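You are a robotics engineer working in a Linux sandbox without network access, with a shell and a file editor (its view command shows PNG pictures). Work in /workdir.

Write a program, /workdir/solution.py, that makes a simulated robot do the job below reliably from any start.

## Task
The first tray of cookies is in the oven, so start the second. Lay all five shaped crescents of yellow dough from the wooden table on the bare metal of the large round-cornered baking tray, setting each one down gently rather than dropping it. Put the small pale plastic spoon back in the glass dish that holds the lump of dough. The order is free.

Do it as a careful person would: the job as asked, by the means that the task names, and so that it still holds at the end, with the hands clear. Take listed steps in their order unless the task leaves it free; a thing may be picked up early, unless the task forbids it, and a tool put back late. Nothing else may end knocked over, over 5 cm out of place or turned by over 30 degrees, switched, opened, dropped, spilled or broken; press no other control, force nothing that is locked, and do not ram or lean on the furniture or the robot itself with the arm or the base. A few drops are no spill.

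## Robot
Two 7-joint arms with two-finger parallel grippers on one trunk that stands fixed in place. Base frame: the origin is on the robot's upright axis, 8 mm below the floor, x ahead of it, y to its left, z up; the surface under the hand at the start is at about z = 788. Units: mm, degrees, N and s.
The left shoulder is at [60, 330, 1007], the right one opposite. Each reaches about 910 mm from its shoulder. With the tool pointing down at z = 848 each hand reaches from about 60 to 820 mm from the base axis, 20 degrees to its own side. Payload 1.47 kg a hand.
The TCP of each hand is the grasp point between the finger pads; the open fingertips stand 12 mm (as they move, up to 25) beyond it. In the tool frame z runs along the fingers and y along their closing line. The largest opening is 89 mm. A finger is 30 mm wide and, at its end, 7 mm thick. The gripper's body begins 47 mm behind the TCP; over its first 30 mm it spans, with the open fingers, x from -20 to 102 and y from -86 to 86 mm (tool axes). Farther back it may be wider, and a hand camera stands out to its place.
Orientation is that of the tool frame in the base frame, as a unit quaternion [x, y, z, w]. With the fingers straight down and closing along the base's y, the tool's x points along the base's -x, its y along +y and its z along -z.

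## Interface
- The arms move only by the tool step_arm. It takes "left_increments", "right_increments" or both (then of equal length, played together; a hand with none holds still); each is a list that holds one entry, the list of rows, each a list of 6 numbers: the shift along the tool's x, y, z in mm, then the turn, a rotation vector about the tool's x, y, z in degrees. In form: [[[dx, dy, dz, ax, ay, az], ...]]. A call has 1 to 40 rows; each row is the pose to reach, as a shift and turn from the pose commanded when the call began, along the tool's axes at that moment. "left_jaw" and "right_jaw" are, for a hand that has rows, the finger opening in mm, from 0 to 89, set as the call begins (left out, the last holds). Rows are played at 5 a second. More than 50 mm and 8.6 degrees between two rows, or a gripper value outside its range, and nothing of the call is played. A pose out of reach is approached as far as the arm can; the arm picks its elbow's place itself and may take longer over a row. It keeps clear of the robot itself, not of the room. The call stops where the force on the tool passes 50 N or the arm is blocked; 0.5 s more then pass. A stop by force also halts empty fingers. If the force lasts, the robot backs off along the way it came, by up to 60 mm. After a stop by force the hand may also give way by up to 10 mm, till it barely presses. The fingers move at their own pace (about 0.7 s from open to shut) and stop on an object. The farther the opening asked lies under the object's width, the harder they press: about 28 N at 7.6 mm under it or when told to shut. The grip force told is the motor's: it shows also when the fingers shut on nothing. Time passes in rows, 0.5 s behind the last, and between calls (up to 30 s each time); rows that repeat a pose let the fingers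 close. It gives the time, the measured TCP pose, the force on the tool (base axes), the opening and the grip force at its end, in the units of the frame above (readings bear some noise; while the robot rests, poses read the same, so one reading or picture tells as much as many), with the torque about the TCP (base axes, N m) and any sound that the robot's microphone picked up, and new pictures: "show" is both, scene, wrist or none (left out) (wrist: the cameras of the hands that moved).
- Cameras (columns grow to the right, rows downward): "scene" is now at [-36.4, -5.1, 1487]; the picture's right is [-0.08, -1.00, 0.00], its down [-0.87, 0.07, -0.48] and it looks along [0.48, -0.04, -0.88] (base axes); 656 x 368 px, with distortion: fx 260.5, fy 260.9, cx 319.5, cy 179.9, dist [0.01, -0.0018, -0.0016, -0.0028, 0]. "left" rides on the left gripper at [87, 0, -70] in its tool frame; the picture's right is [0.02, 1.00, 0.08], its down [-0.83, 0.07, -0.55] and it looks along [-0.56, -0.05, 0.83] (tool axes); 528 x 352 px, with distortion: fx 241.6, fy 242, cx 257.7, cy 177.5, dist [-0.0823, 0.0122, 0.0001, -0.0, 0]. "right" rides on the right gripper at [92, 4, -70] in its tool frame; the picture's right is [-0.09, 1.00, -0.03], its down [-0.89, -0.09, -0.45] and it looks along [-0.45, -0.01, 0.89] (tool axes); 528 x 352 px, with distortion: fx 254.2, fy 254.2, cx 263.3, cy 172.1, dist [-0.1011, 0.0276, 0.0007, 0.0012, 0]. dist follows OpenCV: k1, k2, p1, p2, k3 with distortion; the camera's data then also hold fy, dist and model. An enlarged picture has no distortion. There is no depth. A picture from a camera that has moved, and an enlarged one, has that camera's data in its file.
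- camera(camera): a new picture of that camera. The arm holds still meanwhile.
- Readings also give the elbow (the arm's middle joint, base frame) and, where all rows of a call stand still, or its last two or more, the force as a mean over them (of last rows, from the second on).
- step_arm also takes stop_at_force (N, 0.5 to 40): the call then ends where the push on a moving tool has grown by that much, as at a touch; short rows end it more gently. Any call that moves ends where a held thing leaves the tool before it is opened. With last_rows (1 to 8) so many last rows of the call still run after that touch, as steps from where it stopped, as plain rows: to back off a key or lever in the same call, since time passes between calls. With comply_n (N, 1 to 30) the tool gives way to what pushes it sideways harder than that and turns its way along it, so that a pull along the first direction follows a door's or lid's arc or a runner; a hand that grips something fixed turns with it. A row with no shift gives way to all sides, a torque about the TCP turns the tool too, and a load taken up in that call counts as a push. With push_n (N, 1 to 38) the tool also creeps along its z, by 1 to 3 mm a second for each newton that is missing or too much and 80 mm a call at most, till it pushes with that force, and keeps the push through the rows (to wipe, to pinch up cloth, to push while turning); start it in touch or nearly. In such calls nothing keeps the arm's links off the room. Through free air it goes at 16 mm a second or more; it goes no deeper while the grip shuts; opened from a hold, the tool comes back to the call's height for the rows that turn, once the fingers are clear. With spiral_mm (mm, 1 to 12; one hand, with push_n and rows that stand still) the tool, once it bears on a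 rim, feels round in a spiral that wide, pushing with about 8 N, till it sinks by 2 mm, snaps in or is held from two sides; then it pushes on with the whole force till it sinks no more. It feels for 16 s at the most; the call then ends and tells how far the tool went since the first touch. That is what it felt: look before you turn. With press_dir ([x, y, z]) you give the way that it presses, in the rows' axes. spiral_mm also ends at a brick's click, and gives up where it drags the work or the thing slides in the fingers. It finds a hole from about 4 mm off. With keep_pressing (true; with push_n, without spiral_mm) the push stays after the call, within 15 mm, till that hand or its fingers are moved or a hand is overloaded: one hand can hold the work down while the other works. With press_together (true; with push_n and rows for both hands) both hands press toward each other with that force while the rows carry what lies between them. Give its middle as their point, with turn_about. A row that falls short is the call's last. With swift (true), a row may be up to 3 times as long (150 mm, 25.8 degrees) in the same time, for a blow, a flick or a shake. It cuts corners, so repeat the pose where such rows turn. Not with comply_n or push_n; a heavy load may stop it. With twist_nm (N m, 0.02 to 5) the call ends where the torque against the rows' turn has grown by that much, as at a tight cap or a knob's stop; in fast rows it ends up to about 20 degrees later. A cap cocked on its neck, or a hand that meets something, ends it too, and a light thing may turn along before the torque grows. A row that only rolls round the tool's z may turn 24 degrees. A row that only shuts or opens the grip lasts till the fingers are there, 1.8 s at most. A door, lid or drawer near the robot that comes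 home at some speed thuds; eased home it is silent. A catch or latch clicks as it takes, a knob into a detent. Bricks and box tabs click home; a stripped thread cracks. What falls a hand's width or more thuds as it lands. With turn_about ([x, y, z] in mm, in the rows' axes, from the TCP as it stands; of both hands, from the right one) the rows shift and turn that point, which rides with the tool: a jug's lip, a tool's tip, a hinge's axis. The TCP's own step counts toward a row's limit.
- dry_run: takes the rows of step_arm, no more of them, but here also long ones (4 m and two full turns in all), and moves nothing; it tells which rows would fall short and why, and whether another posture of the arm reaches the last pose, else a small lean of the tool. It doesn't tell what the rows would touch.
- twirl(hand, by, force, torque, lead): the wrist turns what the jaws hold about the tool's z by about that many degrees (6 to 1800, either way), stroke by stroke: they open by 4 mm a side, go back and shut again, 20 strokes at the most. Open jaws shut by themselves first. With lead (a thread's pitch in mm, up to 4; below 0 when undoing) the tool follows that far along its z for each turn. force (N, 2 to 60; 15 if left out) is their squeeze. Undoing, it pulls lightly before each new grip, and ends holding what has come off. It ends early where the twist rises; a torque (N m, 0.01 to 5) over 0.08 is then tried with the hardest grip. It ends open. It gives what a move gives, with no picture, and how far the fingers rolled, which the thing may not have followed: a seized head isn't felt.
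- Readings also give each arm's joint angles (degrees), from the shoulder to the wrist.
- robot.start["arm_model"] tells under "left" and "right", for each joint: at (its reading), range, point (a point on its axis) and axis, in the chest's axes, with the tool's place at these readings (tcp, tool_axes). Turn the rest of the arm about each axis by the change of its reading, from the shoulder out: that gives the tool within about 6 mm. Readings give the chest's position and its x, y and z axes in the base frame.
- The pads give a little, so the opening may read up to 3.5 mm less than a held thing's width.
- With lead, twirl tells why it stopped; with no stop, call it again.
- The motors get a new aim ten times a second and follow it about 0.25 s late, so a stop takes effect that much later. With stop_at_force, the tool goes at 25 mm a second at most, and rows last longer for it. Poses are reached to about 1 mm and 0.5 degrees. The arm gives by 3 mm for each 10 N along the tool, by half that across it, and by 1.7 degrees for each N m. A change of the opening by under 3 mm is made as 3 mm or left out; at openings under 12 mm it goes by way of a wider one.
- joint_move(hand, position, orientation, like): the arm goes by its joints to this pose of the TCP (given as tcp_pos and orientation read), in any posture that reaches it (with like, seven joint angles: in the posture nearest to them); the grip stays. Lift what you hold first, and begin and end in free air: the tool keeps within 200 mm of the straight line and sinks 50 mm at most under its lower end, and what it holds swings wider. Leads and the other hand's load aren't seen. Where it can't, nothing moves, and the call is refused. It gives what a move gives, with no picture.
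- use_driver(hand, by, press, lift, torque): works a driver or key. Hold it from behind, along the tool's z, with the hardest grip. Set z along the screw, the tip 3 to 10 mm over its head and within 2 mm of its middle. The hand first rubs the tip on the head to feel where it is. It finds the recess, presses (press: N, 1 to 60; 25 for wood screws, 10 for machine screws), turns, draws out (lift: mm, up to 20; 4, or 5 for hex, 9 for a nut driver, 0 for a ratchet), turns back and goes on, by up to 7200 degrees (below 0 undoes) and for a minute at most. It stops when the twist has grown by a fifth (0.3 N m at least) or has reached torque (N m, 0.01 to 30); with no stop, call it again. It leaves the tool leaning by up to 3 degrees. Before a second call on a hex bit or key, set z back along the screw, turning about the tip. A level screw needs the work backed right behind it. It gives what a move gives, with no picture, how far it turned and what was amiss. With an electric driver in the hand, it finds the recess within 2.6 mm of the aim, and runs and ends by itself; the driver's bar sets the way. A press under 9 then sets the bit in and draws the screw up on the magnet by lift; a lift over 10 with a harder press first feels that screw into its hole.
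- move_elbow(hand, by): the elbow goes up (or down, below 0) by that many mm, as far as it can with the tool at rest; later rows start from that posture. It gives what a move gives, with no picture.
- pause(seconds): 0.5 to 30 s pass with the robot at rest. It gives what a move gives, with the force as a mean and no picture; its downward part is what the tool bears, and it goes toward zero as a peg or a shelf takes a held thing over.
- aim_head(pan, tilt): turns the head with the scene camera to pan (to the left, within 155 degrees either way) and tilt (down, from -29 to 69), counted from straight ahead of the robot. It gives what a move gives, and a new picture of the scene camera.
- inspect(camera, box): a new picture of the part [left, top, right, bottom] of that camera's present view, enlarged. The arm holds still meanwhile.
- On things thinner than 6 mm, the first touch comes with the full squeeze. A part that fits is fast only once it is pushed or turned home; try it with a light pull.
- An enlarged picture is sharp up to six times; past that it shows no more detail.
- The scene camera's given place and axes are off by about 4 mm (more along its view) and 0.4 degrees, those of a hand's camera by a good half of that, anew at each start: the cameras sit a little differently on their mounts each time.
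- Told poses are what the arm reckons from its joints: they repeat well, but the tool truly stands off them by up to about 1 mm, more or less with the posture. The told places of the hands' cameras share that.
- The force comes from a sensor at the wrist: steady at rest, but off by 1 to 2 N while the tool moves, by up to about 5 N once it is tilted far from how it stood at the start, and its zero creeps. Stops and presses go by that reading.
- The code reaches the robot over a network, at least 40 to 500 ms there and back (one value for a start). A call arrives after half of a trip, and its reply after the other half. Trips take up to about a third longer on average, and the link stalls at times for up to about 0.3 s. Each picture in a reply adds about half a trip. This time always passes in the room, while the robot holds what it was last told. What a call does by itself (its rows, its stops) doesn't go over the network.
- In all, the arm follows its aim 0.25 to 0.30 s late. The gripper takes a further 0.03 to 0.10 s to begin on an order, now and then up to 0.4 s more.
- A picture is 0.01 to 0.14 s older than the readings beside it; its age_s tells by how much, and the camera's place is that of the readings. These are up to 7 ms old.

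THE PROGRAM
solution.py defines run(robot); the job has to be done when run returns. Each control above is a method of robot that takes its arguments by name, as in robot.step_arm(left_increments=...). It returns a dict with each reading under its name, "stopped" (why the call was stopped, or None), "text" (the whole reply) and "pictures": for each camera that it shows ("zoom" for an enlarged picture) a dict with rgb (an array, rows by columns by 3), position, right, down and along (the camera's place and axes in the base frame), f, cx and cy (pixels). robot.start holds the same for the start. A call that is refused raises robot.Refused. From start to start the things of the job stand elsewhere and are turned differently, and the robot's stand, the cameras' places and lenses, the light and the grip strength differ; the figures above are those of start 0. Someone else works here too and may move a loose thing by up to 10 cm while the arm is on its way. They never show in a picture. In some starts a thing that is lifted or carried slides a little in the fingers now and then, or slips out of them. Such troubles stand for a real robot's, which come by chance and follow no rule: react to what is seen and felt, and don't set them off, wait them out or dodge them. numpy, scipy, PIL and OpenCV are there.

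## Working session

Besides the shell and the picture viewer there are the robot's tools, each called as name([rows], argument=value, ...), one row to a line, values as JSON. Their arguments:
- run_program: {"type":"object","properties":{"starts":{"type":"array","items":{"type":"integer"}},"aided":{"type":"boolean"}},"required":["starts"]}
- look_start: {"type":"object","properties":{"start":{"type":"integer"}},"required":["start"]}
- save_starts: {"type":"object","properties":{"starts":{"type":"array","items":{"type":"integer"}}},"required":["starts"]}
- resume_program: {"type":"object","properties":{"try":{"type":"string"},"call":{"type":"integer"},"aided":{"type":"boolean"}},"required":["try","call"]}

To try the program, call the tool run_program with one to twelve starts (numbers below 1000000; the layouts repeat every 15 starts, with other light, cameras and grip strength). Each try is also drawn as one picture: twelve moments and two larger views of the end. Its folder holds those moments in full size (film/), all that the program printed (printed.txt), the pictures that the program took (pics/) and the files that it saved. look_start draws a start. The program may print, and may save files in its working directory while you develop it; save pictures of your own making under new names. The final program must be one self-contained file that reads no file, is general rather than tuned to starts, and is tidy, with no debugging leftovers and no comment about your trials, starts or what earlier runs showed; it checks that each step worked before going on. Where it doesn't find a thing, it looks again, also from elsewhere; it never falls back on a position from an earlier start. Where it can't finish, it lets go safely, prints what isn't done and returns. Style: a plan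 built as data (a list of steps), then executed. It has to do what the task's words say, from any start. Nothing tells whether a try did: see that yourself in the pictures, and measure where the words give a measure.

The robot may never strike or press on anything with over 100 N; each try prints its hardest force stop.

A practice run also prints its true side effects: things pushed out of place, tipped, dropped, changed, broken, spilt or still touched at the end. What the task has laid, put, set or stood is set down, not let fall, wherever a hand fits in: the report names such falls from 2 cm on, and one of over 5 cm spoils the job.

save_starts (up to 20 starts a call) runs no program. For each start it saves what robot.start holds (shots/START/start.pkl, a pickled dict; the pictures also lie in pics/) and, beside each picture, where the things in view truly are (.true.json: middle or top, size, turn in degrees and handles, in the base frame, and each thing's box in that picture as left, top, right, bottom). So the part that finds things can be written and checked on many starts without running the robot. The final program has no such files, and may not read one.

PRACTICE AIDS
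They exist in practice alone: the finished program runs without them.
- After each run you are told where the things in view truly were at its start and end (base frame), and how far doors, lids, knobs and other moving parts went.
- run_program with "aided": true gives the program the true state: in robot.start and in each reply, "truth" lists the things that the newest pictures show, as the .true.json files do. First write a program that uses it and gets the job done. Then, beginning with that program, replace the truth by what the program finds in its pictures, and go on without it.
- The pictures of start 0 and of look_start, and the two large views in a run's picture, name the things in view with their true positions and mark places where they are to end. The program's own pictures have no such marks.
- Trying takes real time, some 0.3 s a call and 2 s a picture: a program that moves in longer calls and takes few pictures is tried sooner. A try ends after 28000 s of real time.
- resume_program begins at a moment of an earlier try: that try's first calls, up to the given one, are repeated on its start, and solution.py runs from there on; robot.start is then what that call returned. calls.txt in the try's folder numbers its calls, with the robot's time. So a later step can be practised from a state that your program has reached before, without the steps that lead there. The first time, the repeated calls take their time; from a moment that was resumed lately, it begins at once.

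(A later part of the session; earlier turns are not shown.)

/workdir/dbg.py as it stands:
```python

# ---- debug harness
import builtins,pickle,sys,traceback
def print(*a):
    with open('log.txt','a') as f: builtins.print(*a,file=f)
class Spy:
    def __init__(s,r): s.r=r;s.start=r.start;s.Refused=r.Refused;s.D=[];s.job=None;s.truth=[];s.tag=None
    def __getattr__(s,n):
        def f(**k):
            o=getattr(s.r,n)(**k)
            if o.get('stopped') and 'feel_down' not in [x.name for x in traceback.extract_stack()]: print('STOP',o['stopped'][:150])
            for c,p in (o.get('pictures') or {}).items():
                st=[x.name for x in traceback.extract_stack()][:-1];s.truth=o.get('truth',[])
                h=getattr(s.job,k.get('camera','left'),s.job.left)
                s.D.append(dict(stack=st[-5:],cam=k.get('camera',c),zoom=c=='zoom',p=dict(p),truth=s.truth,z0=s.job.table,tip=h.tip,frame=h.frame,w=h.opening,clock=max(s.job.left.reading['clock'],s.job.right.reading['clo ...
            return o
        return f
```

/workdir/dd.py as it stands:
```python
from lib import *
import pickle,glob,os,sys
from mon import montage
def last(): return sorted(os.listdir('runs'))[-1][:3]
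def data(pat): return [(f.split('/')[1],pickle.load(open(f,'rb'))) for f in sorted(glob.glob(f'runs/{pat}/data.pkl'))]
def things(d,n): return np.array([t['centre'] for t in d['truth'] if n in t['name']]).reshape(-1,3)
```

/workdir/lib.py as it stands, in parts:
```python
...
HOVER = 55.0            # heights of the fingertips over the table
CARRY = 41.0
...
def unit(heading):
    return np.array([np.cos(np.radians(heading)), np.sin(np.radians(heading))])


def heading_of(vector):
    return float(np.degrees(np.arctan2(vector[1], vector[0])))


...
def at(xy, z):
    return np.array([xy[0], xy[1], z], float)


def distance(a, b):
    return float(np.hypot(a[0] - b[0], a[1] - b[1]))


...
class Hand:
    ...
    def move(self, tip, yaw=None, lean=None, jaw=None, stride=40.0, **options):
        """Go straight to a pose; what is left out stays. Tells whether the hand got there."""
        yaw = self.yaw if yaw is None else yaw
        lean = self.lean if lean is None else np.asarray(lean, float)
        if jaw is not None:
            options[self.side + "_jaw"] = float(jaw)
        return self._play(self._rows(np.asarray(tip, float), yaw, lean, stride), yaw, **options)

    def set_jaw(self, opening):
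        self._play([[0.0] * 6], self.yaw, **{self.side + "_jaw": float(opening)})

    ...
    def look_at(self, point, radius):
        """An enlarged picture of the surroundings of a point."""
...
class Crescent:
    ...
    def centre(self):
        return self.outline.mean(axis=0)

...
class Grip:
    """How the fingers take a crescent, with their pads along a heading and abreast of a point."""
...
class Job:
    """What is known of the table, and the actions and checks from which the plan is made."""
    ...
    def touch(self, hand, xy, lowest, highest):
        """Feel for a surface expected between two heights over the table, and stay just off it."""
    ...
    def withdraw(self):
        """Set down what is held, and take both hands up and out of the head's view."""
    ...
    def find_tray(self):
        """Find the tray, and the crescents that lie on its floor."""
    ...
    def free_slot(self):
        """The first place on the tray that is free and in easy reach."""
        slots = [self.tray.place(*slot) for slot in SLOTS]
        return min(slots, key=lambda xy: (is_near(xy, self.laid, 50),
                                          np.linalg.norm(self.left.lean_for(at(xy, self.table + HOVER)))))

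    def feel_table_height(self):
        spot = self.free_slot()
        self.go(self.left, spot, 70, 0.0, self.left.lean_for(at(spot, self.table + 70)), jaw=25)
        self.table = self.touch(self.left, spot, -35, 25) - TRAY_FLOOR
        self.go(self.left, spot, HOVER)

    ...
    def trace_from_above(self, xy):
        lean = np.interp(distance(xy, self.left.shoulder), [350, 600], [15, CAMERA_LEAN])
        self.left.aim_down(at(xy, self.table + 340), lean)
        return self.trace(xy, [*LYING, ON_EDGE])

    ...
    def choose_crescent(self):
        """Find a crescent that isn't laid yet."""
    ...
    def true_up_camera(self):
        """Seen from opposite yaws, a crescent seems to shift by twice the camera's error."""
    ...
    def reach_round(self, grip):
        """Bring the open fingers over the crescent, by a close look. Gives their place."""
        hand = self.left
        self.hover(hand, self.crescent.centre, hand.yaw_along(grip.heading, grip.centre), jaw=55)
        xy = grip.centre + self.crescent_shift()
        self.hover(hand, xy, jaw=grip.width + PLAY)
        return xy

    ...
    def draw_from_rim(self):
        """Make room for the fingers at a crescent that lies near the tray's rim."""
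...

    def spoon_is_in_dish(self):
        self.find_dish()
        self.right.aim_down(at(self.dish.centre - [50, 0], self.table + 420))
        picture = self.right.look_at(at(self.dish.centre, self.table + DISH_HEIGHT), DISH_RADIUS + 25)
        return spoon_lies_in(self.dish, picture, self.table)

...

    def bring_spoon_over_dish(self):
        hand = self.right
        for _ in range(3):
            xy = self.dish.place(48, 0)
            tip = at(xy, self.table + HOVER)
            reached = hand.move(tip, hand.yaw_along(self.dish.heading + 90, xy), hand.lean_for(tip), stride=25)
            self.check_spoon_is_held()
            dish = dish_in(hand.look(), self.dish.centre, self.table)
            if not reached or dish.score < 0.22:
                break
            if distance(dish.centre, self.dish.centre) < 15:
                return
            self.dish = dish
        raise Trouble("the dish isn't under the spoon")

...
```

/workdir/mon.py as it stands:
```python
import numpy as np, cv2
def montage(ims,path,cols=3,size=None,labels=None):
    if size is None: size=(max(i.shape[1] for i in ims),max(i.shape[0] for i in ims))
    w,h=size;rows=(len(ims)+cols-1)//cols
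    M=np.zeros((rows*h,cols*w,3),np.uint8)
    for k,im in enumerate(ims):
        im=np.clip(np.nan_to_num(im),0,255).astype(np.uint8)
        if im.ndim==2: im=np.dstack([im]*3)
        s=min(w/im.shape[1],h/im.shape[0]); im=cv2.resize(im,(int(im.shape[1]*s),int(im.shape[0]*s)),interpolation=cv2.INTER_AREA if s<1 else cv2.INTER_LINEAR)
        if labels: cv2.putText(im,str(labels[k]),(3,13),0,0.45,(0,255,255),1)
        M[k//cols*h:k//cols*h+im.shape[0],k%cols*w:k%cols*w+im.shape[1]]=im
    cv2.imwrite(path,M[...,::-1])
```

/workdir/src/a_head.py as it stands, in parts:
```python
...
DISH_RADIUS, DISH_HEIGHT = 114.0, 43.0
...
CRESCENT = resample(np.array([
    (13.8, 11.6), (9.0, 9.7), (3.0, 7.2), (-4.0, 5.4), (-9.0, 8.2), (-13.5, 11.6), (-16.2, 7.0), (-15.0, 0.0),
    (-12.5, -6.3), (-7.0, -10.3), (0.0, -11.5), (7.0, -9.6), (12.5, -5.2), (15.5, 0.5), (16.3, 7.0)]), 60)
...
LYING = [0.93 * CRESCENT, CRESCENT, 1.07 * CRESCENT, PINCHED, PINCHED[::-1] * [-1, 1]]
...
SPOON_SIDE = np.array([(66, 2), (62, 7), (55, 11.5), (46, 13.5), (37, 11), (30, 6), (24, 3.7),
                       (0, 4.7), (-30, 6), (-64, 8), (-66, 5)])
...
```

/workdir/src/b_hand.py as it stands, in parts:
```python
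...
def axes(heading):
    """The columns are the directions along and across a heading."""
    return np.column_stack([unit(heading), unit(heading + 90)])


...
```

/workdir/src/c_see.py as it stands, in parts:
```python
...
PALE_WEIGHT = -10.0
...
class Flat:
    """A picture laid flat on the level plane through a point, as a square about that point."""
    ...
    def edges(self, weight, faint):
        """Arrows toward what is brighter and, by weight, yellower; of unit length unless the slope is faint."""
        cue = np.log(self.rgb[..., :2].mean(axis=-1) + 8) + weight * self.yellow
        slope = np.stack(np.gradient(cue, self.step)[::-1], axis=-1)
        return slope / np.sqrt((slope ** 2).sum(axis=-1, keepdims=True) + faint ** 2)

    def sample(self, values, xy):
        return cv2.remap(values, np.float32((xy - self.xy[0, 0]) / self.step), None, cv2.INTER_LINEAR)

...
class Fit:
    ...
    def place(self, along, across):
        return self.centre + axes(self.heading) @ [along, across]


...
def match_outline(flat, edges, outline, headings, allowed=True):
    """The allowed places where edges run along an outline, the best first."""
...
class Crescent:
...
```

```bash
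cd /workdir && R=$(ls runs | tail -1 | cut -c1-3); for f in runs/$R*; do sed "s/$/ s${f##*start}/" $f/log.txt; done | sort | cut -c1-140
```

```text
R 68 -1.5 8 rep0 g 30.6 22.8 open 1 up8 0 up 0 z 8 s19
R 68 -1.5 8 rep0 g 32.1 23.7 open 1 up8 0 up 0 z 9 s17
R 68 -1.5 8 rep0 g 32.1 24.0 NOTHELD s19
R 68 -1.5 8 rep0 g 32.3 24.0 open 1 up8 0 up 0 z 9 s16
R 68 -1.5 8 rep0 g 32.4 24.8 NOTHELD s16
R 68 -1.5 8 rep0 g 32.6 24.8 open 1 up8 0 up 0 z 11 s21
R 68 -1.5 8 rep1 g 27.1 19.1 open 0 up8 0 up 0 z 9 s21
R 68 -1.5 8 rep1 g 27.5 18.4 open 0 up8 0 up 0 z 10 s2
R 68 -1.5 8 rep2 g 25.3 17.6 open 1 up8 0 up 0 z 10 s2
R 68 -1.5 8 rep2 g 28.0 19.4 open 0 up8 0 up 0 z 9 s21
R 68 -1.5 8 rep2 g 30.7 22.7 open 0 up8 0 up 0 z 10 s17
R 68 7 8 rep0 g 31.1 22.7 open 1 up8 0 up 0 z 9 s21
R 68 7 8 rep0 g 32.0 23.6 open 1 up8 0 up 0 z 8 s2
R 68 7 8 rep1 g 25.8 18.0 open 1 up8 0 up 0 z 10 s2
R 68 7 8 rep1 g 26.5 16.6 open 0 up8 0 up 0 z 10 s17
R 68 7 8 rep1 g 27.2 19.2 open 0 up8 0 up 0 z 9 s19
R 68 7 8 rep1 g 27.3 18.7 open 4 up8 0 up 0 z 9 s21
R 68 7 8 rep1 g 27.7 20.0 open 5 up8 0 up 0 z 9 s16
R 68 7 8 rep2 g 36.2 28.2 NOTHELD s17
R 78 -1.5 8 rep0 g 31.4 22.7 open 0 up8 0 up 0 z 9 s16
R 78 -1.5 8 rep0 g 32.4 24.8 open 1 up8 0 up 0 z 9 s16
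R 78 -1.5 8 rep0 g 32.6 24.5 open 0 up8 0 up 0 z 8 s19
R 78 -1.5 8 rep0 g 32.7 24.7 open 1 up8 0 up 0 z 8 s19
R 78 -1.5 8 rep0 g 33.0 25.2 open 1 up8 0 up 0 z 9 s21
R 78 -1.5 8 rep0 g 33.4 25.0 open 0 up8 0 up 0 z 9 s17
R 78 -1.5 8 rep1 g 28.4 20.0 open 4 up8 0 up 1 z 10 s2
R 78 -1.5 8 rep1 g 28.8 21.1 NOTHELD s17
R 78 -1.5 8 rep2 g 26.1 17.9 open 8 up8 3 up 9 z 13 s17
R 78 -1.5 8 rep2 g 30.8 22.4 open 0 up8 0 up 0 z 9 s16
R 78 7 8 rep0 g 31.3 20.9 open 0 up8 0 up 0 z 8 s2
R 78 7 8 rep0 g 32.5 24.5 open 1 up8 0 up 0 z 8 s2
R 78 7 8 rep0 g 33.1 25.6 open 0 up8 0 up 0 z 9 s17
R 78 7 8 rep1 g 27.7 19.9 open 1 up8 0 up 0 z 8 s19
R 78 7 8 rep1 g 29.1 20.8 open 5 up8 0 up 0 z 9 s16
R 78 7 8 rep1 g 30.2 21.8 open 5 up8 0 up 1 z 9 s17
R 88 -1.5 8 rep0 g 32.0 24.0 open 1 up8 0 up 0 z 9 s17
R 88 -1.5 8 rep0 g 32.1 23.9 open 0 up8 0 up 0 z 8 s2
R 88 -1.5 8 rep0 g 32.5 24.7 open 1 up8 0 up 0 z 8 s19
R 88 -1.5 8 rep0 g 32.8 24.8 open 0 up8 0 up 0 z 9 s16
R 88 -1.5 8 rep0 g 32.9 24.8 open 0 up8 0 up 0 z 9 s21
R 88 -1.5 8 rep1 g 27.8 20.0 open 0 up8 0 up 0 z 10 s2
R 88 -1.5 8 rep1 g 28.3 18.2 open 7 up8 0 up 1 z 10 s17
R 88 -1.5 8 rep2 g 26.4 18.2 open 8 up8 2 up 5 z 10 s17
R 88 -1.5 8 rep2 g 27.2 18.7 open 1 up8 0 up 0 z 9 s19
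R 88 7 8 rep0 g 32.2 24.5 NOTHELD s21
R 88 7 8 rep0 g 32.7 24.8 open 0 up8 0 up 0 z 8 s2
R 88 7 8 rep0 g 33.1 25.0 open 0 up8 0 up 0 z 9 s17
R 88 7 8 rep1 g 27.6 19.7 open 0 up8 0 up 0 z 9 s16
R 88 7 8 rep1 g 29.2 20.9 open 1 up8 0 up 0 z 9 s19
R 88 7 8 rep1 g 29.6 22.1 open 0 up8 0 up 0 z 9 s19
R 88 7 8 rep1 g 29.7 22.0 open 1 up8 0 up 0 z 9 s21
R 88 7 8 rep1 g 29.9 21.9 open 0 up8 0 up 0 z 9 s16
R 88 7 8 rep1 g 30.1 22.1 open 0 up8 0 up 0 z 10 s17
lost s16
lost s16
lost s19
lost s19
lost s19
lost s2
lost s2
lost s2
lost s2
lost s21
lost s21
lost s21
the crescent no longer lies as it did s16
```

```bash
cd /workdir && cat > t8.py <<'E'
from dd import *
ims=[];lab=[]
for n,D in data((sys.argv[1] if len(sys.argv)>1 else last())+'*'):
    for i,d in enumerate(D):
        if d['tag']=='down' and i+4<len(D) and D[i-1]['p']['position'][1]>190:
            for e in (d,D[i+4]):
                im=e['p']['rgb']
                if e is not d: im=im[50:-50,75:-75]
                ims.append(im);lab.append(f'{n[9:]} {d["w"]}')
montage(ims[:80],'v/m0.png',8,size=(200,134),labels=lab)
E
python t8.py
```

```text
(no output)
```

View /workdir/v/m0.png

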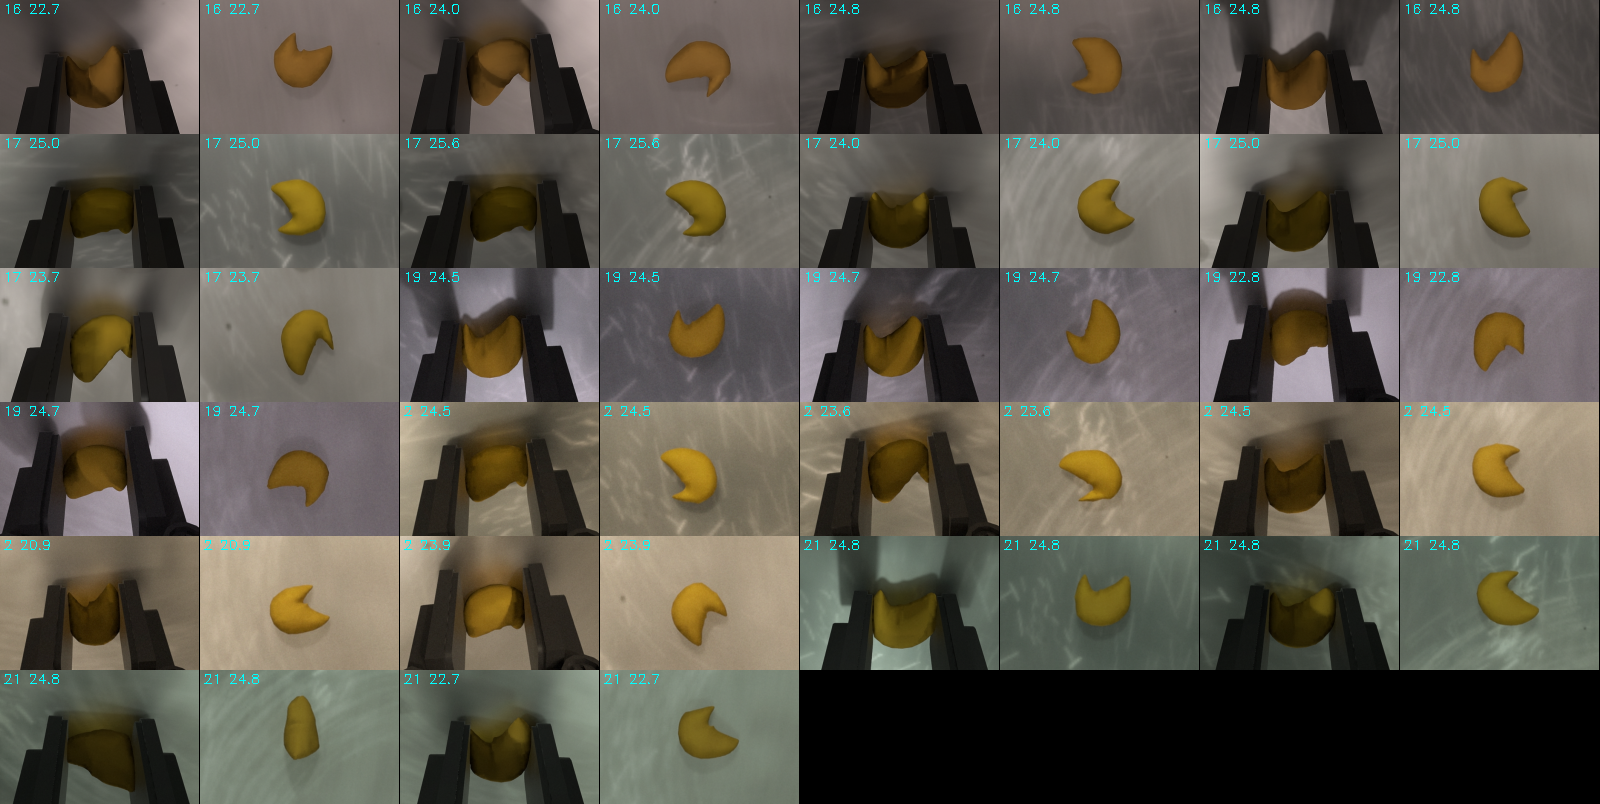

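```bash
cd /workdir && for f in runs/010*; do (cat $f/log.txt 2>/dev/null || cat $f/printed.txt) | sed 's/held.*\] \([0-9.]* [0-9.]* ->\)/\1/' | cut -c1-110; done; cat > ex12.py <<'E'

VARS=[('e',84,5,7),('l',11,1.5,4),('e',91,5,6.5)]
def run(robot):
    robot=Spy(robot);J=robot.job=Job(robot);L=J.left
    def tru(tag):
        robot.tag=tag;L.look_at(P,36);robot.tag=None
        T=np.array([t['centre'] for t in robot.truth if 'cres' in t['name']]).reshape(-1,3)
        return T[np.argmin(np.linalg.norm(T-P,axis=1))] if len(T) else np.full(3,np.nan)
    try:
        J.withdraw();J.find_tray();J.feel_table_height();J.choose_crescent();J.true_up_camera()
        n=int(J.tray.centre[0]+J.table*10)
        for k in range(5):
              try:
                J.withdraw();J.find_tray();J.choose_crescent();slot=J.free_slot()
                V=kind,a,e,sq=VARS[(n+k)%len(VARS)];V=' '.join(map(str,V))
                def mk(c):
                    long,notch,short=c.hollow;ch=heading_of(long-short);sg=np.sign((long-notch)@unit(ch+90))
                    if kind=='l':
                        h=heading_of(long-notch)+sg*a;return Grip(c,notch+(15+e)*unit(h),h)
                    h=ch+sg*a;top=min(long@unit(h),short@unit(h))
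                    return Grip(c,c.centre+(top+e-15-c.centre@unit(h))*unit(h),h)
                globals()['limb_grip']=mk
                J.draw_from_rim();c=J.crescent;g=mk(c)
                xy=J.reach_round(g);J.touch(L,xy,-5,18);L.set_jaw(g.width-sq);w=L.opening
                L.move(at(xy,J.table+CARRY),stride=8);P=at(c.centre,J.table+CARRY+6);ca=tru('lift')
                x2=slot+g.centre-c.centre
                L.move(at(x2,J.table+CARRY),stride=25);P=at(slot,J.table+CARRY+6);c0=tru('over')
                msg=f'{V} g {g.width:.1f} {w} l{np.linalg.norm(L.lean):.0f} z {ca[2]-J.table:.0f} {c0[2]-J.table:.0f}'
                if not c0[2]>J.table+35: print(msg,'NOTHELD');continue
                J.touch(L,x2,-3,12);P=at(slot,J.table+9);c0=tru('down');L.set_jaw(g.width+9);c1=tru('open')
                L.move(at(L.tip,J.table+HOVER),stride=5);c2=tru('up');robot.tag='top '+V;J.trace_from_above(c2[:2]);robot.tag=None
                print(msg,f'op {distance(c0,c1):.0f} up {distance(c1,c2):.0f} z {c2[2]-J.table:.0f}')
              except Trouble as t: print(t)
        robot.aim_head(pan=120,tilt=-20)
        for h in (L,J.right): h.move(h.shoulder+[500,0,250],0,[30,0]);h.move(h.shoulder+[650,0,450],0,[110,0])
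    except Exception: print(traceback.format_exc()[-600:])
    pickle.dump([d for d in robot.D if d['tag']],open('data.pkl','wb'))
E
cat lib.py dbg.py ex12.py > solution.py
```

```text
0 18 2 13 g 18.8 16.8 24.1 34.2 -> 22.6 34.0 rel [ 0. -1.  0.] [ 0. -1.  0.] h 13.0
0 18 2.5 13 g 18.3 16.1 23.7 34.3 -> 21.3 33.6 rel [1. 2. 0.] [1. 3. 0.] h 13.0
0 18 3 13 g 19.7 16.3 23.4 33.3 -> 8.2 11.5 rel [0. 0. 0.] [0. 0. 0.] h 13.0
0 18 3.5 13 g 18.6 14.7 23.8 34.3 -> 20.5 33.6 rel [0. 2. 0.] [-1.  2.  0.] h 13.0
0 18 4 13 g 19.7 15.6 23.6 33.6 -> 24.8 34.0 rel [ 1. -5.  0.] [ 1. -6.  0.] h 13.0
1 18 4 10 g 22.3 18.0 23.4 33.8 -> 23.0 67.8 rel [0. 0. 0.] [0. 0. 0.] h 10.0
1 18 4 11.5 g 18.4 14.1 22.3 33.5 -> 20.5 33.6 rel [ 0. -3.  0.] [ 0. -6.  0.] h 14.0
1 18 4 15 g 17.8 14.1 21.9 32.5 -> 21.0 33.0 rel [-2. -3.  0.] [-2. -4.  0.] h 13.0
1 18 4 16.5 g 18.2 14.1 23.6 33.9 -> 21.0 33.7 rel [0. 3. 0.] [-1.  4.  0.] h 13.0
1 18 4 18 g 17.8 14.3 23.7 33.9 -> 21.4 34.7 rel [1. 3. 0.] [0. 3. 0.] h 13.0
2 8 4 13 g 20.5 16.0 22.8 34.9 -> 24.4 34.4 rel [ 2. -5.  0.] [ 2. -5.  0.] h 13.0
2 13 4 13 g 19.4 15.1 23.2 33.9 -> 21.2 33.5 rel [ 0.  3. -1.] [ 0.  3. -1.] h 13.0
2 23 4 13 g 19.7 16.0 22.0 32.8 -> 21.5 31.3 rel [0. 1. 0.] [0. 1. 0.] h 12.0
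2 28 4 13 g 19.6 15.1 22.3 33.7 -> 16.2 35.6 rel [0. 0. 0.] [ 4. -8.  4.] h 22.0
2 33 4 13 g 21.2 17.3 22.2 33.1 -> 21.8 32.6 rel [ 0. -1.  0.] [ 0. -1.  0.] h 13.0
3 18 4 13 15 0 g 18.5 13.9 22.7 38.4 -> 22.4 37.0 rel [ 0. -3.  1.] [ 0. -3.  1.] h 13.0
3 18 4 13 15 0 g 18.5 13.9 22.8 34.2 -> 22.1 34.4 rel [ 0. -3.  0.] [ 0. -3.  0.] h 13.0
3 18 4 13 15 0 g 21.3 17.2 22.1 40.0 -> 7.8 43.4 rel [0. 0. 0.] [0. 0. 0.] h 13.0
3 18 4 13 15 0 g 18.1 13.9 23.4 34.9 -> 22.4 35.1 rel [0. 1. 0.] [0. 1. 0.] h 13.0
3 18 4 13 15 0 g 18.5 14.4 23.7 34.6 -> 24.4 38.6 rel [-1.  6.  0.] [-1.  5.  0.] h 13.0
4 18 4 13 15 0 0.3 g 18.1 14.1 23.3 34.2 -> 20.5 35.2 rel [-1. -6. -1.] [ 1. -3.  0.] h 13.0
4 18 4 13 15 0 0.3 g 18.3 14.1 23.6 34.2 -> 22.9 35.6 rel [-1.  0. -1.] [-1.  0. -1.] h 13.0
4 18 4 13 15 0 0.3 g 18.8 15.2 22.4 32.5 -> 28.5 69.9 rel [0. 0. 0.] [0. 0. 0.] h 13.0
4 18 4 13 15 0 0.3 g 18.6 14.1 23.9 34.3 -> 23.0 34.9 rel [ 0. -3. -1.] [ 0. -3. -1.] h 13.0
4 18 4 13 15 0 0.3 g 18.6 14.1 24.0 33.9 -> 22.5 35.1 rel [-1.  2. -1.] [-1.  2. -1.] h 13.0
5 18 4 13 9 0 g 18.6 14.8 23.3 34.5 -> 23.0 34.2 rel [ 0. -3.  0.] [ 0. -4.  0.] h 12.0
5 18 4 13 9 0 g 18.6 15.1 23.1 34.6 -> 21.7 34.0 rel [0. 7. 0.] [-2. 12.  0.] h 13.0
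5 18 4 13 9 0 g 19.5 15.1 23.8 33.4 -> 25.2 33.6 rel [ 1. -4.  0.] [ -1. -16.   0.] h 12.0
5 18 4 13 9 0 g 18.4 14.0 23.1 34.4 -> 17.6 38.5 rel [ 0. -6.  0.] [ 0. -5.  3.] h 19.0
5 18 4 13 9 0 g 18.4 14.0 22.9 34.3 -> 20.4 34.0 rel [ 0. -1.  0.] [ 0. -1.  0.] h 13.0
```

run_program(starts=[0,1,3,5,6,8,9,17,21], aided=true)

```text
start 0: the program ran to its end; ended at 291 s after 150 calls; force stops 0; side effects: none; picture: runs/020_start0/film.png
truly, at the start (base frame, mm): dough crescent middle [520.0, 373.0, 794.0]; round-cornered baking tray middle [607.0, 6.0, 803.0], turned -84.0 degrees; dough crescent middle [541.0, 276.0, 794.0]; dough crescent middle [751.0, 257.0, 794.0]; dough crescent middle [601.0, 291.0, 794.0]; dough crescent middle [359.0, 350.0, 794.0]; plastic spoon middle [332.0, -398.0, 790.0], turned -85.0 degrees; glass dish middle [535.0, -388.0, 810.0], turned -72.0 degrees; dough bit middle [506.0, -369.0, 798.0]; dough bit middle [540.0, -362.0, 797.0]; dough lump middle [548.0, -410.0, 808.0]
truly, at the end (base frame, mm): dough crescent middle [622.0, 69.0, 797.0]; round-cornered baking tray middle [607.0, 6.0, 803.0], turned -84.0 degrees; dough crescent middle [539.0, 275.0, 794.0]; dough crescent middle [561.0, 64.0, 797.0]; dough crescent middle [693.0, 75.0, 797.0]; dough crescent middle [359.0, 350.0, 794.0]

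start 1: the program ran to its end; ended at 346 s after 171 calls; force stops 0; side effects: none; picture: runs/020_start1/film.png
truly, at the start (base frame, mm): dough crescent middle [576.0, 409.0, 785.0]; round-cornered baking tray middle [613.0, 21.0, 794.0], turned 98.0 degrees; dough crescent middle [528.0, 388.0, 785.0]; dough crescent middle [455.0, 261.0, 785.0]; dough crescent middle [710.0, 428.0, 785.0]; dough crescent middle [472.0, 375.0, 785.0]; plastic spoon middle [416.0, -414.0, 781.0], turned -32.0 degrees; glass dish middle [748.0, -378.0, 801.0], turned 77.0 degrees
truly, at the end (base frame, mm): dough crescent middle [505.0, 67.0, 788.0]; round-cornered baking tray middle [613.0, 21.0, 794.0], turned 98.0 degrees; dough crescent middle [696.0, 97.0, 788.0]; dough crescent middle [633.0, 88.0, 788.0]; dough crescent middle [442.0, 61.0, 788.0]; dough crescent middle [573.0, 79.0, 788.0]

start 3: the program ran to its end; ended at 258 s after 161 calls; force stops 0; side effects: none; picture: runs/020_start3/film.png
truly, at the start (base frame, mm): dough crescent middle [277.0, 349.0, 784.0]; round-cornered baking tray middle [558.0, -9.0, 793.0], turned 93.0 degrees; dough crescent middle [355.0, 226.0, 784.0]; dough crescent middle [707.0, 376.0, 783.0]; dough crescent middle [472.0, 358.0, 784.0]; dough crescent middle [496.0, 307.0, 784.0]; plastic spoon middle [283.0, -411.0, 780.0], turned 125.0 degrees; glass dish middle [674.0, -409.0, 800.0], turned -3.0 degrees
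truly, at the end (base frame, mm): dough crescent middle [525.0, 53.0, 787.0]; round-cornered baking tray middle [558.0, -9.0, 793.0], turned 93.0 degrees; dough crescent middle [591.0, 55.0, 786.0]; dough crescent middle [461.0, 38.0, 787.0]; dough crescent middle [472.0, 356.0, 784.0]; dough crescent middle [653.0, 52.0, 787.0]

start 5: the program ran to its end; ended at 317 s after 160 calls; force stops 0; side effects: none; picture: runs/020_start5/film.png
truly, at the start (base frame, mm): dough crescent middle [537.0, 269.0, 777.0]; round-cornered baking tray middle [578.0, -32.0, 787.0], turned -82.0 degrees; dough crescent middle [541.0, 327.0, 777.0]; dough crescent middle [676.0, 320.0, 777.0]; dough crescent middle [743.0, 244.0, 777.0]; dough crescent middle [296.0, 300.0, 777.0]; plastic spoon middle [345.0, -408.0, 773.0], turned 136.0 degrees; glass dish middle [599.0, -432.0, 793.0], turned -44.0 degrees; dough bit middle [590.0, -407.0, 780.0]; dough bit middle [564.0, -429.0, 781.0]; dough lump middle [621.0, -445.0, 791.0]
truly, at the end (base frame, mm): dough crescent middle [670.0, 45.0, 780.0]; round-cornered baking tray middle [578.0, -32.0, 787.0], turned -82.0 degrees; dough crescent middle [603.0, 33.0, 780.0]; dough crescent middle [674.0, 326.0, 779.0]; dough crescent middle [474.0, 15.0, 780.0]; dough crescent middle [537.0, 24.0, 780.0]

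start 6: the program ran to its end; ended at 303 s after 164 calls; force stops 0; side effects: none; picture: runs/020_start6/film.png
truly, at the start (base frame, mm): dough crescent middle [278.0, 282.0, 788.0]; round-cornered baking tray middle [567.0, -32.0, 797.0], turned -95.0 degrees; dough crescent middle [414.0, 237.0, 788.0]; dough crescent middle [763.0, 222.0, 788.0]; dough crescent middle [808.0, 346.0, 788.0]; dough crescent middle [347.0, 229.0, 788.0]; plastic spoon middle [413.0, -561.0, 784.0], turned 29.0 degrees; glass dish middle [658.0, -446.0, 804.0], turned -14.0 degrees; dough bit middle [638.0, -429.0, 791.0]; dough bit middle [626.0, -461.0, 792.0]; dough lump middle [683.0, -447.0, 802.0]
truly, at the end (base frame, mm): dough crescent middle [278.0, 282.0, 788.0]; round-cornered baking tray middle [567.0, -32.0, 797.0], turned -95.0 degrees; dough crescent middle [533.0, 26.0, 792.0]; dough crescent middle [600.0, 28.0, 791.0]; dough crescent middle [809.0, 346.0, 788.0]; dough crescent middle [665.0, 20.0, 791.0]

start 8: the program ran to its end; ended at 269 s after 162 calls; force stops 0; side effects: none; picture: runs/020_start8/film.png
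truly, at the start (base frame, mm): dough crescent middle [467.0, 244.0, 778.0]; round-cornered baking tray middle [637.0, -124.0, 788.0], turned -90.0 degrees; dough crescent middle [585.0, 166.0, 778.0]; dough crescent middle [791.0, 165.0, 778.0]; dough crescent middle [787.0, 216.0, 778.0]; dough crescent middle [445.0, 183.0, 778.0]; plastic spoon middle [400.0, -514.0, 775.0], turned 50.0 degrees; glass dish middle [649.0, -492.0, 794.0], turned 16.0 degrees; dough bit middle [622.0, -486.0, 782.0]; dough lump middle [671.0, -479.0, 792.0]; dough bit middle [628.0, -520.0, 783.0]
truly, at the end (base frame, mm): dough crescent middle [543.0, -58.0, 781.0]; round-cornered baking tray middle [637.0, -124.0, 788.0], turned -90.0 degrees; dough crescent middle [608.0, -61.0, 782.0]; dough crescent middle [790.0, 163.0, 778.0]; dough crescent middle [480.0, -64.0, 781.0]; dough crescent middle [545.0, -132.0, 781.0]

start 9: the program ran to its end; ended at 308 s after 154 calls; force stops 0; side effects: none; picture: runs/020_start9/film.png
truly, at the start (base frame, mm): dough crescent middle [525.0, 248.0, 788.0]; round-cornered baking tray middle [596.0, -155.0, 797.0], turned -92.0 degrees; dough crescent middle [626.0, 170.0, 788.0]; dough crescent middle [812.0, 116.0, 788.0]; dough crescent middle [666.0, 84.0, 788.0]; dough crescent middle [354.0, 193.0, 788.0]; plastic spoon middle [335.0, -653.0, 784.0], turned 92.0 degrees; glass dish middle [560.0, -520.0, 804.0], turned -101.0 degrees; dough bit middle [545.0, -488.0, 792.0]
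truly, at the end (base frame, mm): dough crescent middle [562.0, -91.0, 791.0]; round-cornered baking tray middle [596.0, -155.0, 797.0], turned -92.0 degrees; dough crescent middle [625.0, 170.0, 788.0]; dough crescent middle [812.0, 114.0, 788.0]; dough crescent middle [498.0, -89.0, 791.0]; dough crescent middle [432.0, -87.0, 791.0]
truly, parts that move: mixer speed slider slides from 0 (shut) to 24 (open) mm: 0 at the start, 0 to 0 on the way, 0 at the end

start 17: the program ran to its end; ended at 280 s after 170 calls; force stops 0; side effects: none; picture: runs/020_start17/film.png
truly, at the start (base frame, mm): dough crescent middle [322.0, 303.0, 791.0]; round-cornered baking tray middle [551.0, -17.0, 801.0], turned -81.0 degrees; dough crescent middle [476.0, 212.0, 791.0]; dough crescent middle [631.0, 282.0, 791.0]; dough crescent middle [719.0, 345.0, 791.0]; dough crescent middle [295.0, 243.0, 791.0]; plastic spoon middle [316.0, -455.0, 788.0], turned -91.0 degrees; glass dish middle [541.0, -422.0, 807.0], turned -80.0 degrees
truly, at the end (base frame, mm): dough crescent middle [574.0, 46.0, 794.0]; round-cornered baking tray middle [551.0, -17.0, 801.0], turned -81.0 degrees; dough crescent middle [637.0, 55.0, 794.0]; dough crescent middle [507.0, 41.0, 794.0]; dough crescent middle [445.0, 30.0, 794.0]; dough crescent middle [378.0, 19.0, 794.0]

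start 21: the program ran to its end; ended at 287 s after 172 calls; force stops 0; side effects: none; picture: runs/020_start21/film.png
truly, at the start (base frame, mm): dough crescent middle [278.0, 282.0, 788.0]; round-cornered baking tray middle [567.0, -32.0, 797.0], turned -95.0 degrees; dough crescent middle [414.0, 237.0, 788.0]; dough crescent middle [763.0, 222.0, 788.0]; dough crescent middle [808.0, 346.0, 788.0]; dough crescent middle [347.0, 229.0, 788.0]; plastic spoon middle [413.0, -561.0, 784.0], turned 29.0 degrees; glass dish middle [658.0, -446.0, 804.0], turned -14.0 degrees; dough bit middle [638.0, -429.0, 791.0]; dough bit middle [626.0, -461.0, 792.0]; dough lump middle [683.0, -447.0, 802.0]
truly, at the end (base frame, mm): dough crescent middle [606.0, 26.0, 791.0]; round-cornered baking tray middle [567.0, -32.0, 797.0], turned -95.0 degrees; dough crescent middle [670.0, 17.0, 791.0]; dough crescent middle [412.0, 44.0, 791.0]; dough crescent middle [483.0, 36.0, 791.0]; dough crescent middle [541.0, 31.0, 791.0]
```

```bash
cd /workdir && R=$(ls runs | tail -1 | cut -c1-3); for f in runs/$R*; do sed "s/$/ s${f##*start}/" $f/log.txt; done | sort | cut -c1-100
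```

```text
e 84 5 7 g 30.8 23.7 l15 z 5 8 NOTHELD s9
e 84 5 7 g 31.2 23.9 l0 z 45 44 op 0 up 0 z 9 s0
e 84 5 7 g 31.4 23.9 l1 z 44 44 op 0 up 0 z 8 s6
e 84 5 7 g 32.2 24.0 l0 z 45 46 op 0 up 0 z 8 s1
e 84 5 7 g 32.3 24.9 l0 z 46 44 op 1 up 0 z 8 s1
e 84 5 7 g 32.5 25.0 l0 z 47 45 op 1 up 0 z 9 s17
e 84 5 7 g 32.5 25.2 l0 z 5 5 NOTHELD s6
e 84 5 7 g 32.6 23.1 l5 z 45 45 op 3 up 0 z 9 s8
e 84 5 7 g 32.6 25.5 l0 z 6 9 NOTHELD s0
e 84 5 7 g 32.6 25.6 l0 z 46 46 op 0 up 0 z 9 s3
e 84 5 7 g 32.6 25.9 l0 z 46 46 op 0 up 0 z 8 s9
e 84 5 7 g 32.6 25.9 l0 z 46 47 op 0 up 0 z 9 s3
e 84 5 7 g 32.8 25.9 l0 z 46 45 op 1 up 0 z 9 s21
e 84 5 7 g 32.9 26.0 l0 z 46 45 op 1 up 0 z 9 s5
e 84 5 7 g 33.1 25.9 l0 z 46 46 op 1 up 0 z 9 s17
e 84 5 7 g 33.2 26.5 l0 z 45 45 op 0 up 0 z 9 s5
e 91 5 6.5 g 31.5 24.8 l8 z 6 9 NOTHELD s8
e 91 5 6.5 g 31.7 24.8 l1 z 44 43 op 1 up 0 z 9 s21
e 91 5 6.5 g 32.0 25.0 l0 z 45 44 op 1 up 0 z 9 s17
e 91 5 6.5 g 32.1 23.1 l0 z 46 45 op 0 up 0 z 8 s1
e 91 5 6.5 g 32.1 25.5 l0 z 5 5 NOTHELD s9
e 91 5 6.5 g 32.2 25.5 l0 z 45 44 op 1 up 0 z 8 s9
e 91 5 6.5 g 32.3 26.0 l8 z 5 8 NOTHELD s6
e 91 5 6.5 g 32.6 25.5 l0 z 46 46 op 0 up 0 z 9 s0
e 91 5 6.5 g 32.7 25.5 l0 z 46 44 op 0 up 0 z 9 s5
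e 91 5 6.5 g 32.7 25.9 l0 z 46 47 op 0 up 0 z 9 s21
e 91 5 6.5 g 32.8 26.1 l0 z 46 45 op 1 up 0 z 9 s8
e 91 5 6.5 g 32.8 26.4 l0 z 6 8 NOTHELD s3
l 11 1.5 4 g 15.6 8.4 l0 z 46 44 op 3 up 11 z 9 s3
l 11 1.5 4 g 17.0 12.8 l0 z 45 45 op 0 up 0 z 8 s1
l 11 1.5 4 g 17.2 13.2 l0 z 46 46 op 0 up 0 z 8 s3
l 11 1.5 4 g 17.3 13.2 l0 z 45 46 op 0 up 0 z 8 s6
l 11 1.5 4 g 17.4 11.6 l0 z 47 46 op 3 up 0 z 10 s8
l 11 1.5 4 g 17.4 13.3 l0 z 45 46 op 0 up 0 z 8 s9
l 11 1.5 4 g 17.4 13.3 l8 z 43 41 op 2 up 0 z 9 s21
l 11 1.5 4 g 17.6 11.2 l0 z 45 46 op 2 up 0 z 8 s1
l 11 1.5 4 g 17.7 13.4 l0 z 46 46 op 0 up 0 z 9 s17
l 11 1.5 4 g 17.7 14.1 l0 z 46 46 op 1 up 0 z 9 s17
l 11 1.5 4 g 17.9 13.7 l0 z 46 46 op 1 up 0 z 9 s21
l 11 1.5 4 g 18.0 13.6 l0 z 45 45 op 1 up 0 z 9 s0
l 11 1.5 4 g 18.0 13.9 l0 z 46 47 op 0 up 1 z 9 s8
l 11 1.5 4 g 18.0 14.0 l0 z 46 46 op 0 up 0 z 9 s5
l 11 1.5 4 g 18.1 14.0 l0 z 8 9 NOTHELD s5
l 11 1.5 4 g 18.3 13.6 l0 z 46 45 op 6 up 0 z 9 s6
the crescent isn't where it was pushed to s0
```

```bash
cd /workdir && cat > t8.py <<'E'
from dd import *
A=[]
for n,D in data((sys.argv[1] if len(sys.argv)>1 else last())+'*'):
    for i,d in enumerate(D):
        if d['tag'].startswith('top'): A.append((d['tag'][4:]+f' w{D[i-3]["w"]}',d['p']['rgb'][70:-70,140:-140]))
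A.sort(key=lambda a:a[0])
montage([a[1] for a in A],'v/m0.png',9,size=(170,145),labels=[a[0] for a in A])
E
python t8.py
```

```text
(no output)
```

View /workdir/v/m0.png

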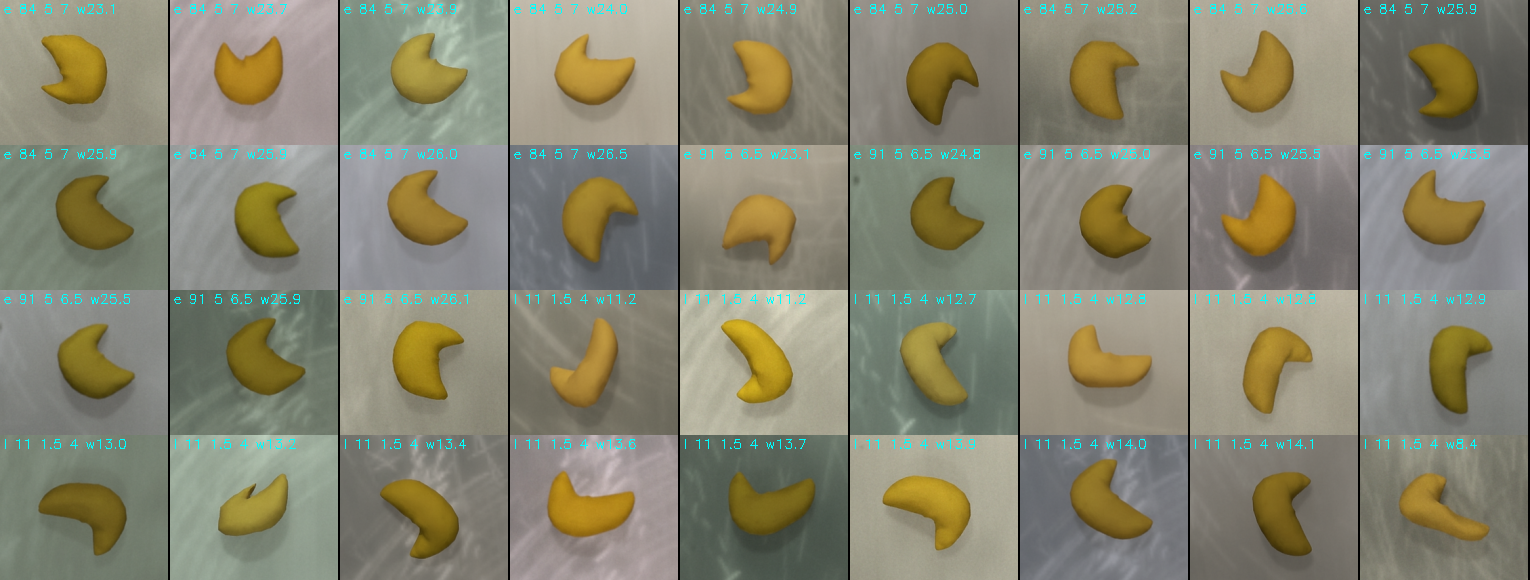

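```bash
cd /workdir && cat > t9.py <<'E'
from dd import *
A=[]
for n,D in data((sys.argv[1] if len(sys.argv)>1 else last())+'*'):
    k=0
    for i,d in enumerate(D):
        if d['tag']=='lift':
            k+=1
            if d['w']<18: continue
            T=things(d,'crescent');t=T[np.argmin([distance(t,d['tip']) for t in T])] if len(T) else np.full(3,np.nan)
            r=(t-d['tip'])@d['frame']
            A.append((t[2]-d['z0']>30,f'{n[9:]}#{k} w{d["w"]} {r[0]:.1f} {r[1]:.1f} {d["tip"][0]:.0f}',d['p']['rgb']))
A.sort(key=lambda a:a[0])
montage([a[2] for a in A],'v/m0.png',7,size=(230,154),labels=[a[1] for a in A])
E
python t9.py
```

```text
(no output)
```

View /workdir/v/m0.png

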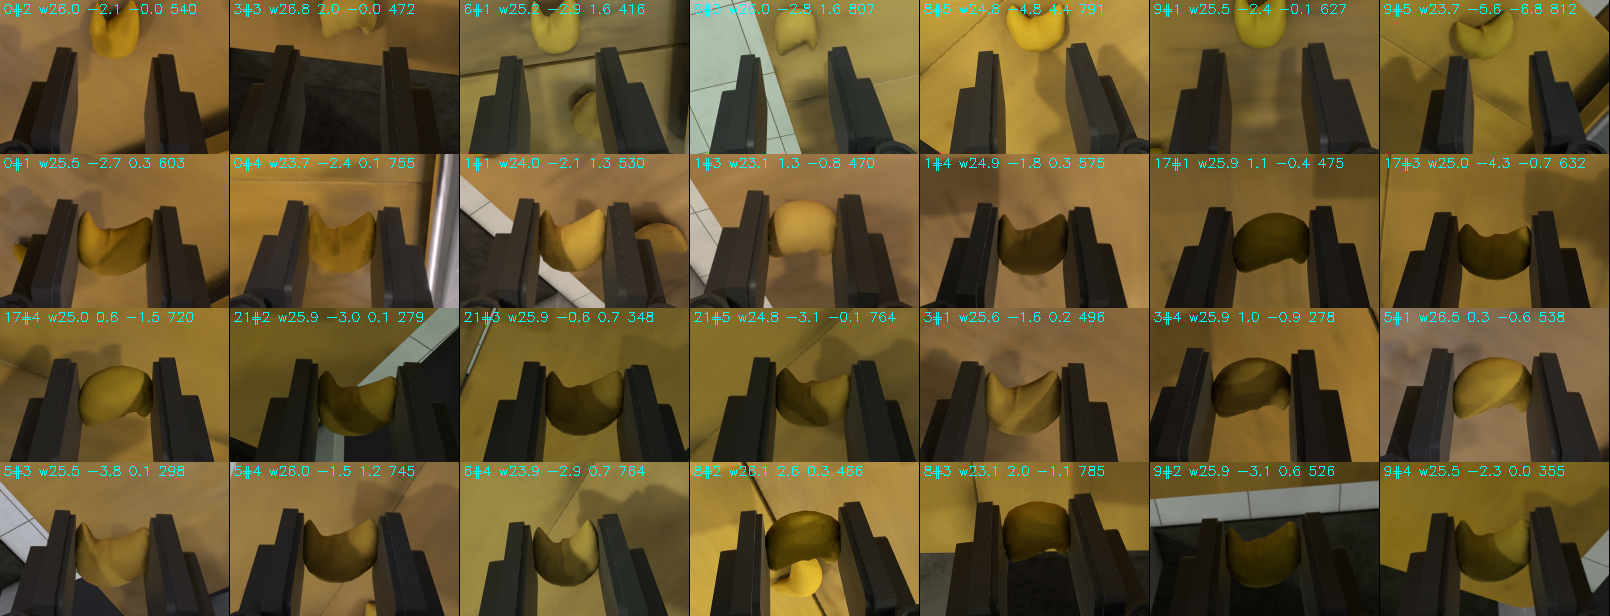

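```bash
cd /workdir && cat > t10.py <<'E'
from dd import *
O=[]
for n,D in data('019*')+data('020*'):
    for i,d in enumerate(D):
        if 'trace_from_above' in d['stack'] and i>3 and D[i-1]['tag']=='up' and D[i-4 if n<'020' else i-3]['w']>15.5:
            pt=at(d['p']['position'],d['z0']+9);f=Flat(d['p'],pt,30,.25)
            lv=np.percentile(f.yellow,[40,96]).mean()
            cs,_=cv2.findContours(np.uint8(f.yellow>lv),cv2.RETR_EXTERNAL,cv2.CHAIN_APPROX_NONE)
            c=max(cs,key=cv2.contourArea)[:,0]*.25
            if cv2.contourArea(np.float32(c),True)<0: c=c[::-1]
            c=Crescent(c[np.linspace(0,len(c),60,endpoint=False).astype(int)],1)
            l,no,s=c.hollow;ch=heading_of(l-s);sg=np.sign((l-no)@unit(ch+90))
            q=(c.outline-c.centre)@axes(ch if sg>0 else ch+180)
            O.append((D[i-4 if n<'020' else i-3]['w'],sg,q))
im=np.full((500,1500,3),255,np.uint8)
for k in range(3):
    for g in range(-20,21,5):
        cv2.line(im,(k*500+250+g*12,0),(k*500+250+g*12,499),(220,220,220) if g else (150,150,150));cv2.line(im,(0,250-g*12),(1499,250-g*12),(220,220,220) if g else (150,150,150))
for w,sg,q in O:
    k=0 if w>24.6 else 1 if w>22.2 else 2
    cv2.polylines(im,[np.int32(q*[12,-12]+[250+500*k,250])],True,(255,120,0) if sg>0 else (0,160,0),1)
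for k,m in enumerate(LYING[1:2]*3 if 'BENT' not in globals() else (CRESCENT,BENT,BENT*[.87,1.05])): cv2.polylines(im,[np.int32((m-m.mean(0))*[12,-12]+[250+500*k,250])],True,(0,0,255),2)
cv2.imwrite('v/m0.png',im)
E
python t10.py
```

```text
(no output)
```

View /workdir/v/m0.png

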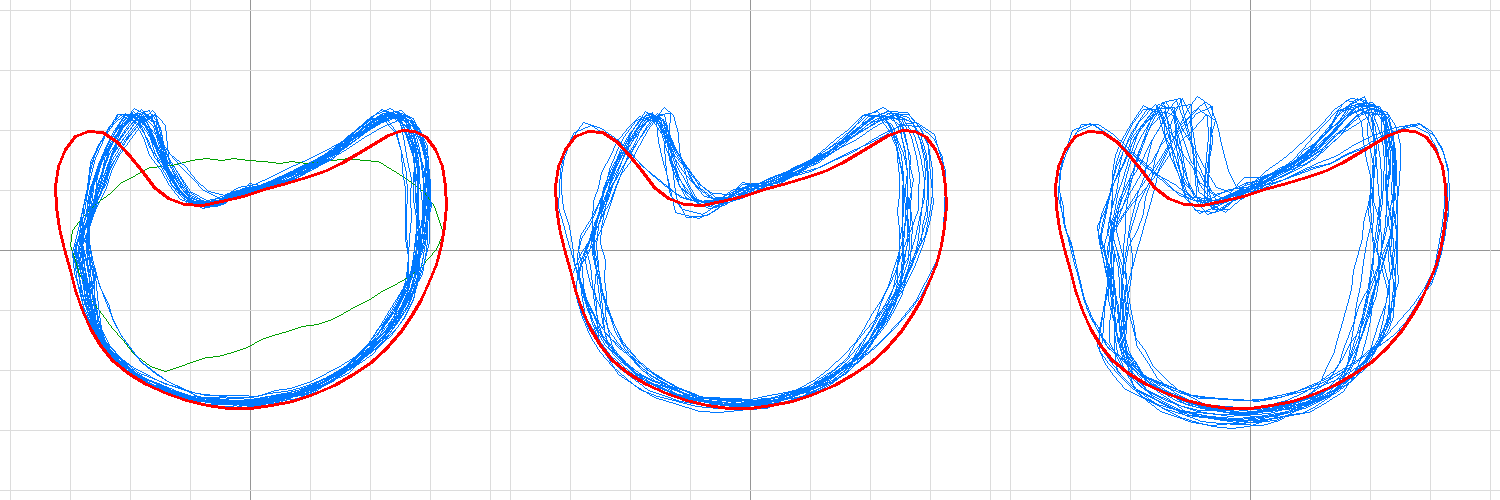

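```bash
cd /workdir && cat > t11.py <<'E'
from dd import *
ims=[];lab=[]
corners = np.vstack([SPOON_SIDE, SPOON_SIDE[::-1] * [1, -1]])
outline = np.linspace(corners, np.roll(corners, -1, axis=0), 3, endpoint=False, axis=1).reshape(-1, 2)
for n,D in data('016*')+data('017*'):
    seen=set()
    for i,d in enumerate(D):
        if d['stack'][-3:-1]==['spoon_is_in_dish','look_at'] or (d['zoom'] and 'spoon_is_in_dish' in d['stack']):
            inside=any('bring_spoon_over_dish' in e['stack'] for e in D[:i])
            if inside in seen: continue
            seen.add(inside)
            c=d['p']['position'][:2]+[50,0]
            flat = Flat(d['p'], at(c, d['z0'] + 20), DISH_RADIUS + 30, 1.2)
            within = np.linalg.norm(flat.xy - c, axis=-1) < 0.7 * DISH_RADIUS
            fits = [(fit.score,size,fit) for size in (0.94, 1.0, 1.06) for fit in match_outline(flat, flat.edges(PALE_WEIGHT, 0.1), size * outline, np.arange(0, 360, 2), within)[:1]]
            sc,size,f=max(fits,key=lambda a:a[0]);im=flat.rgb.copy()
            o=f.centre+size*outline@axes(f.heading).T
            yi=np.median(flat.sample(flat.yellow,np.array([[f.place(a,0) for a in range(-55,56,5)]])))
            for q in o: cv2.circle(im,tuple(int(v) for v in (q-flat.xy[0,0])/1.2),1,(0,0,255))
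            ims.append(im);lab.append(f'{n[9:]} {inside} {sc:.2f} y{yi:.2f}')
montage(ims,'v/m0.png',6,labels=lab)
E
python t11.py
```

```text
(no output)
```

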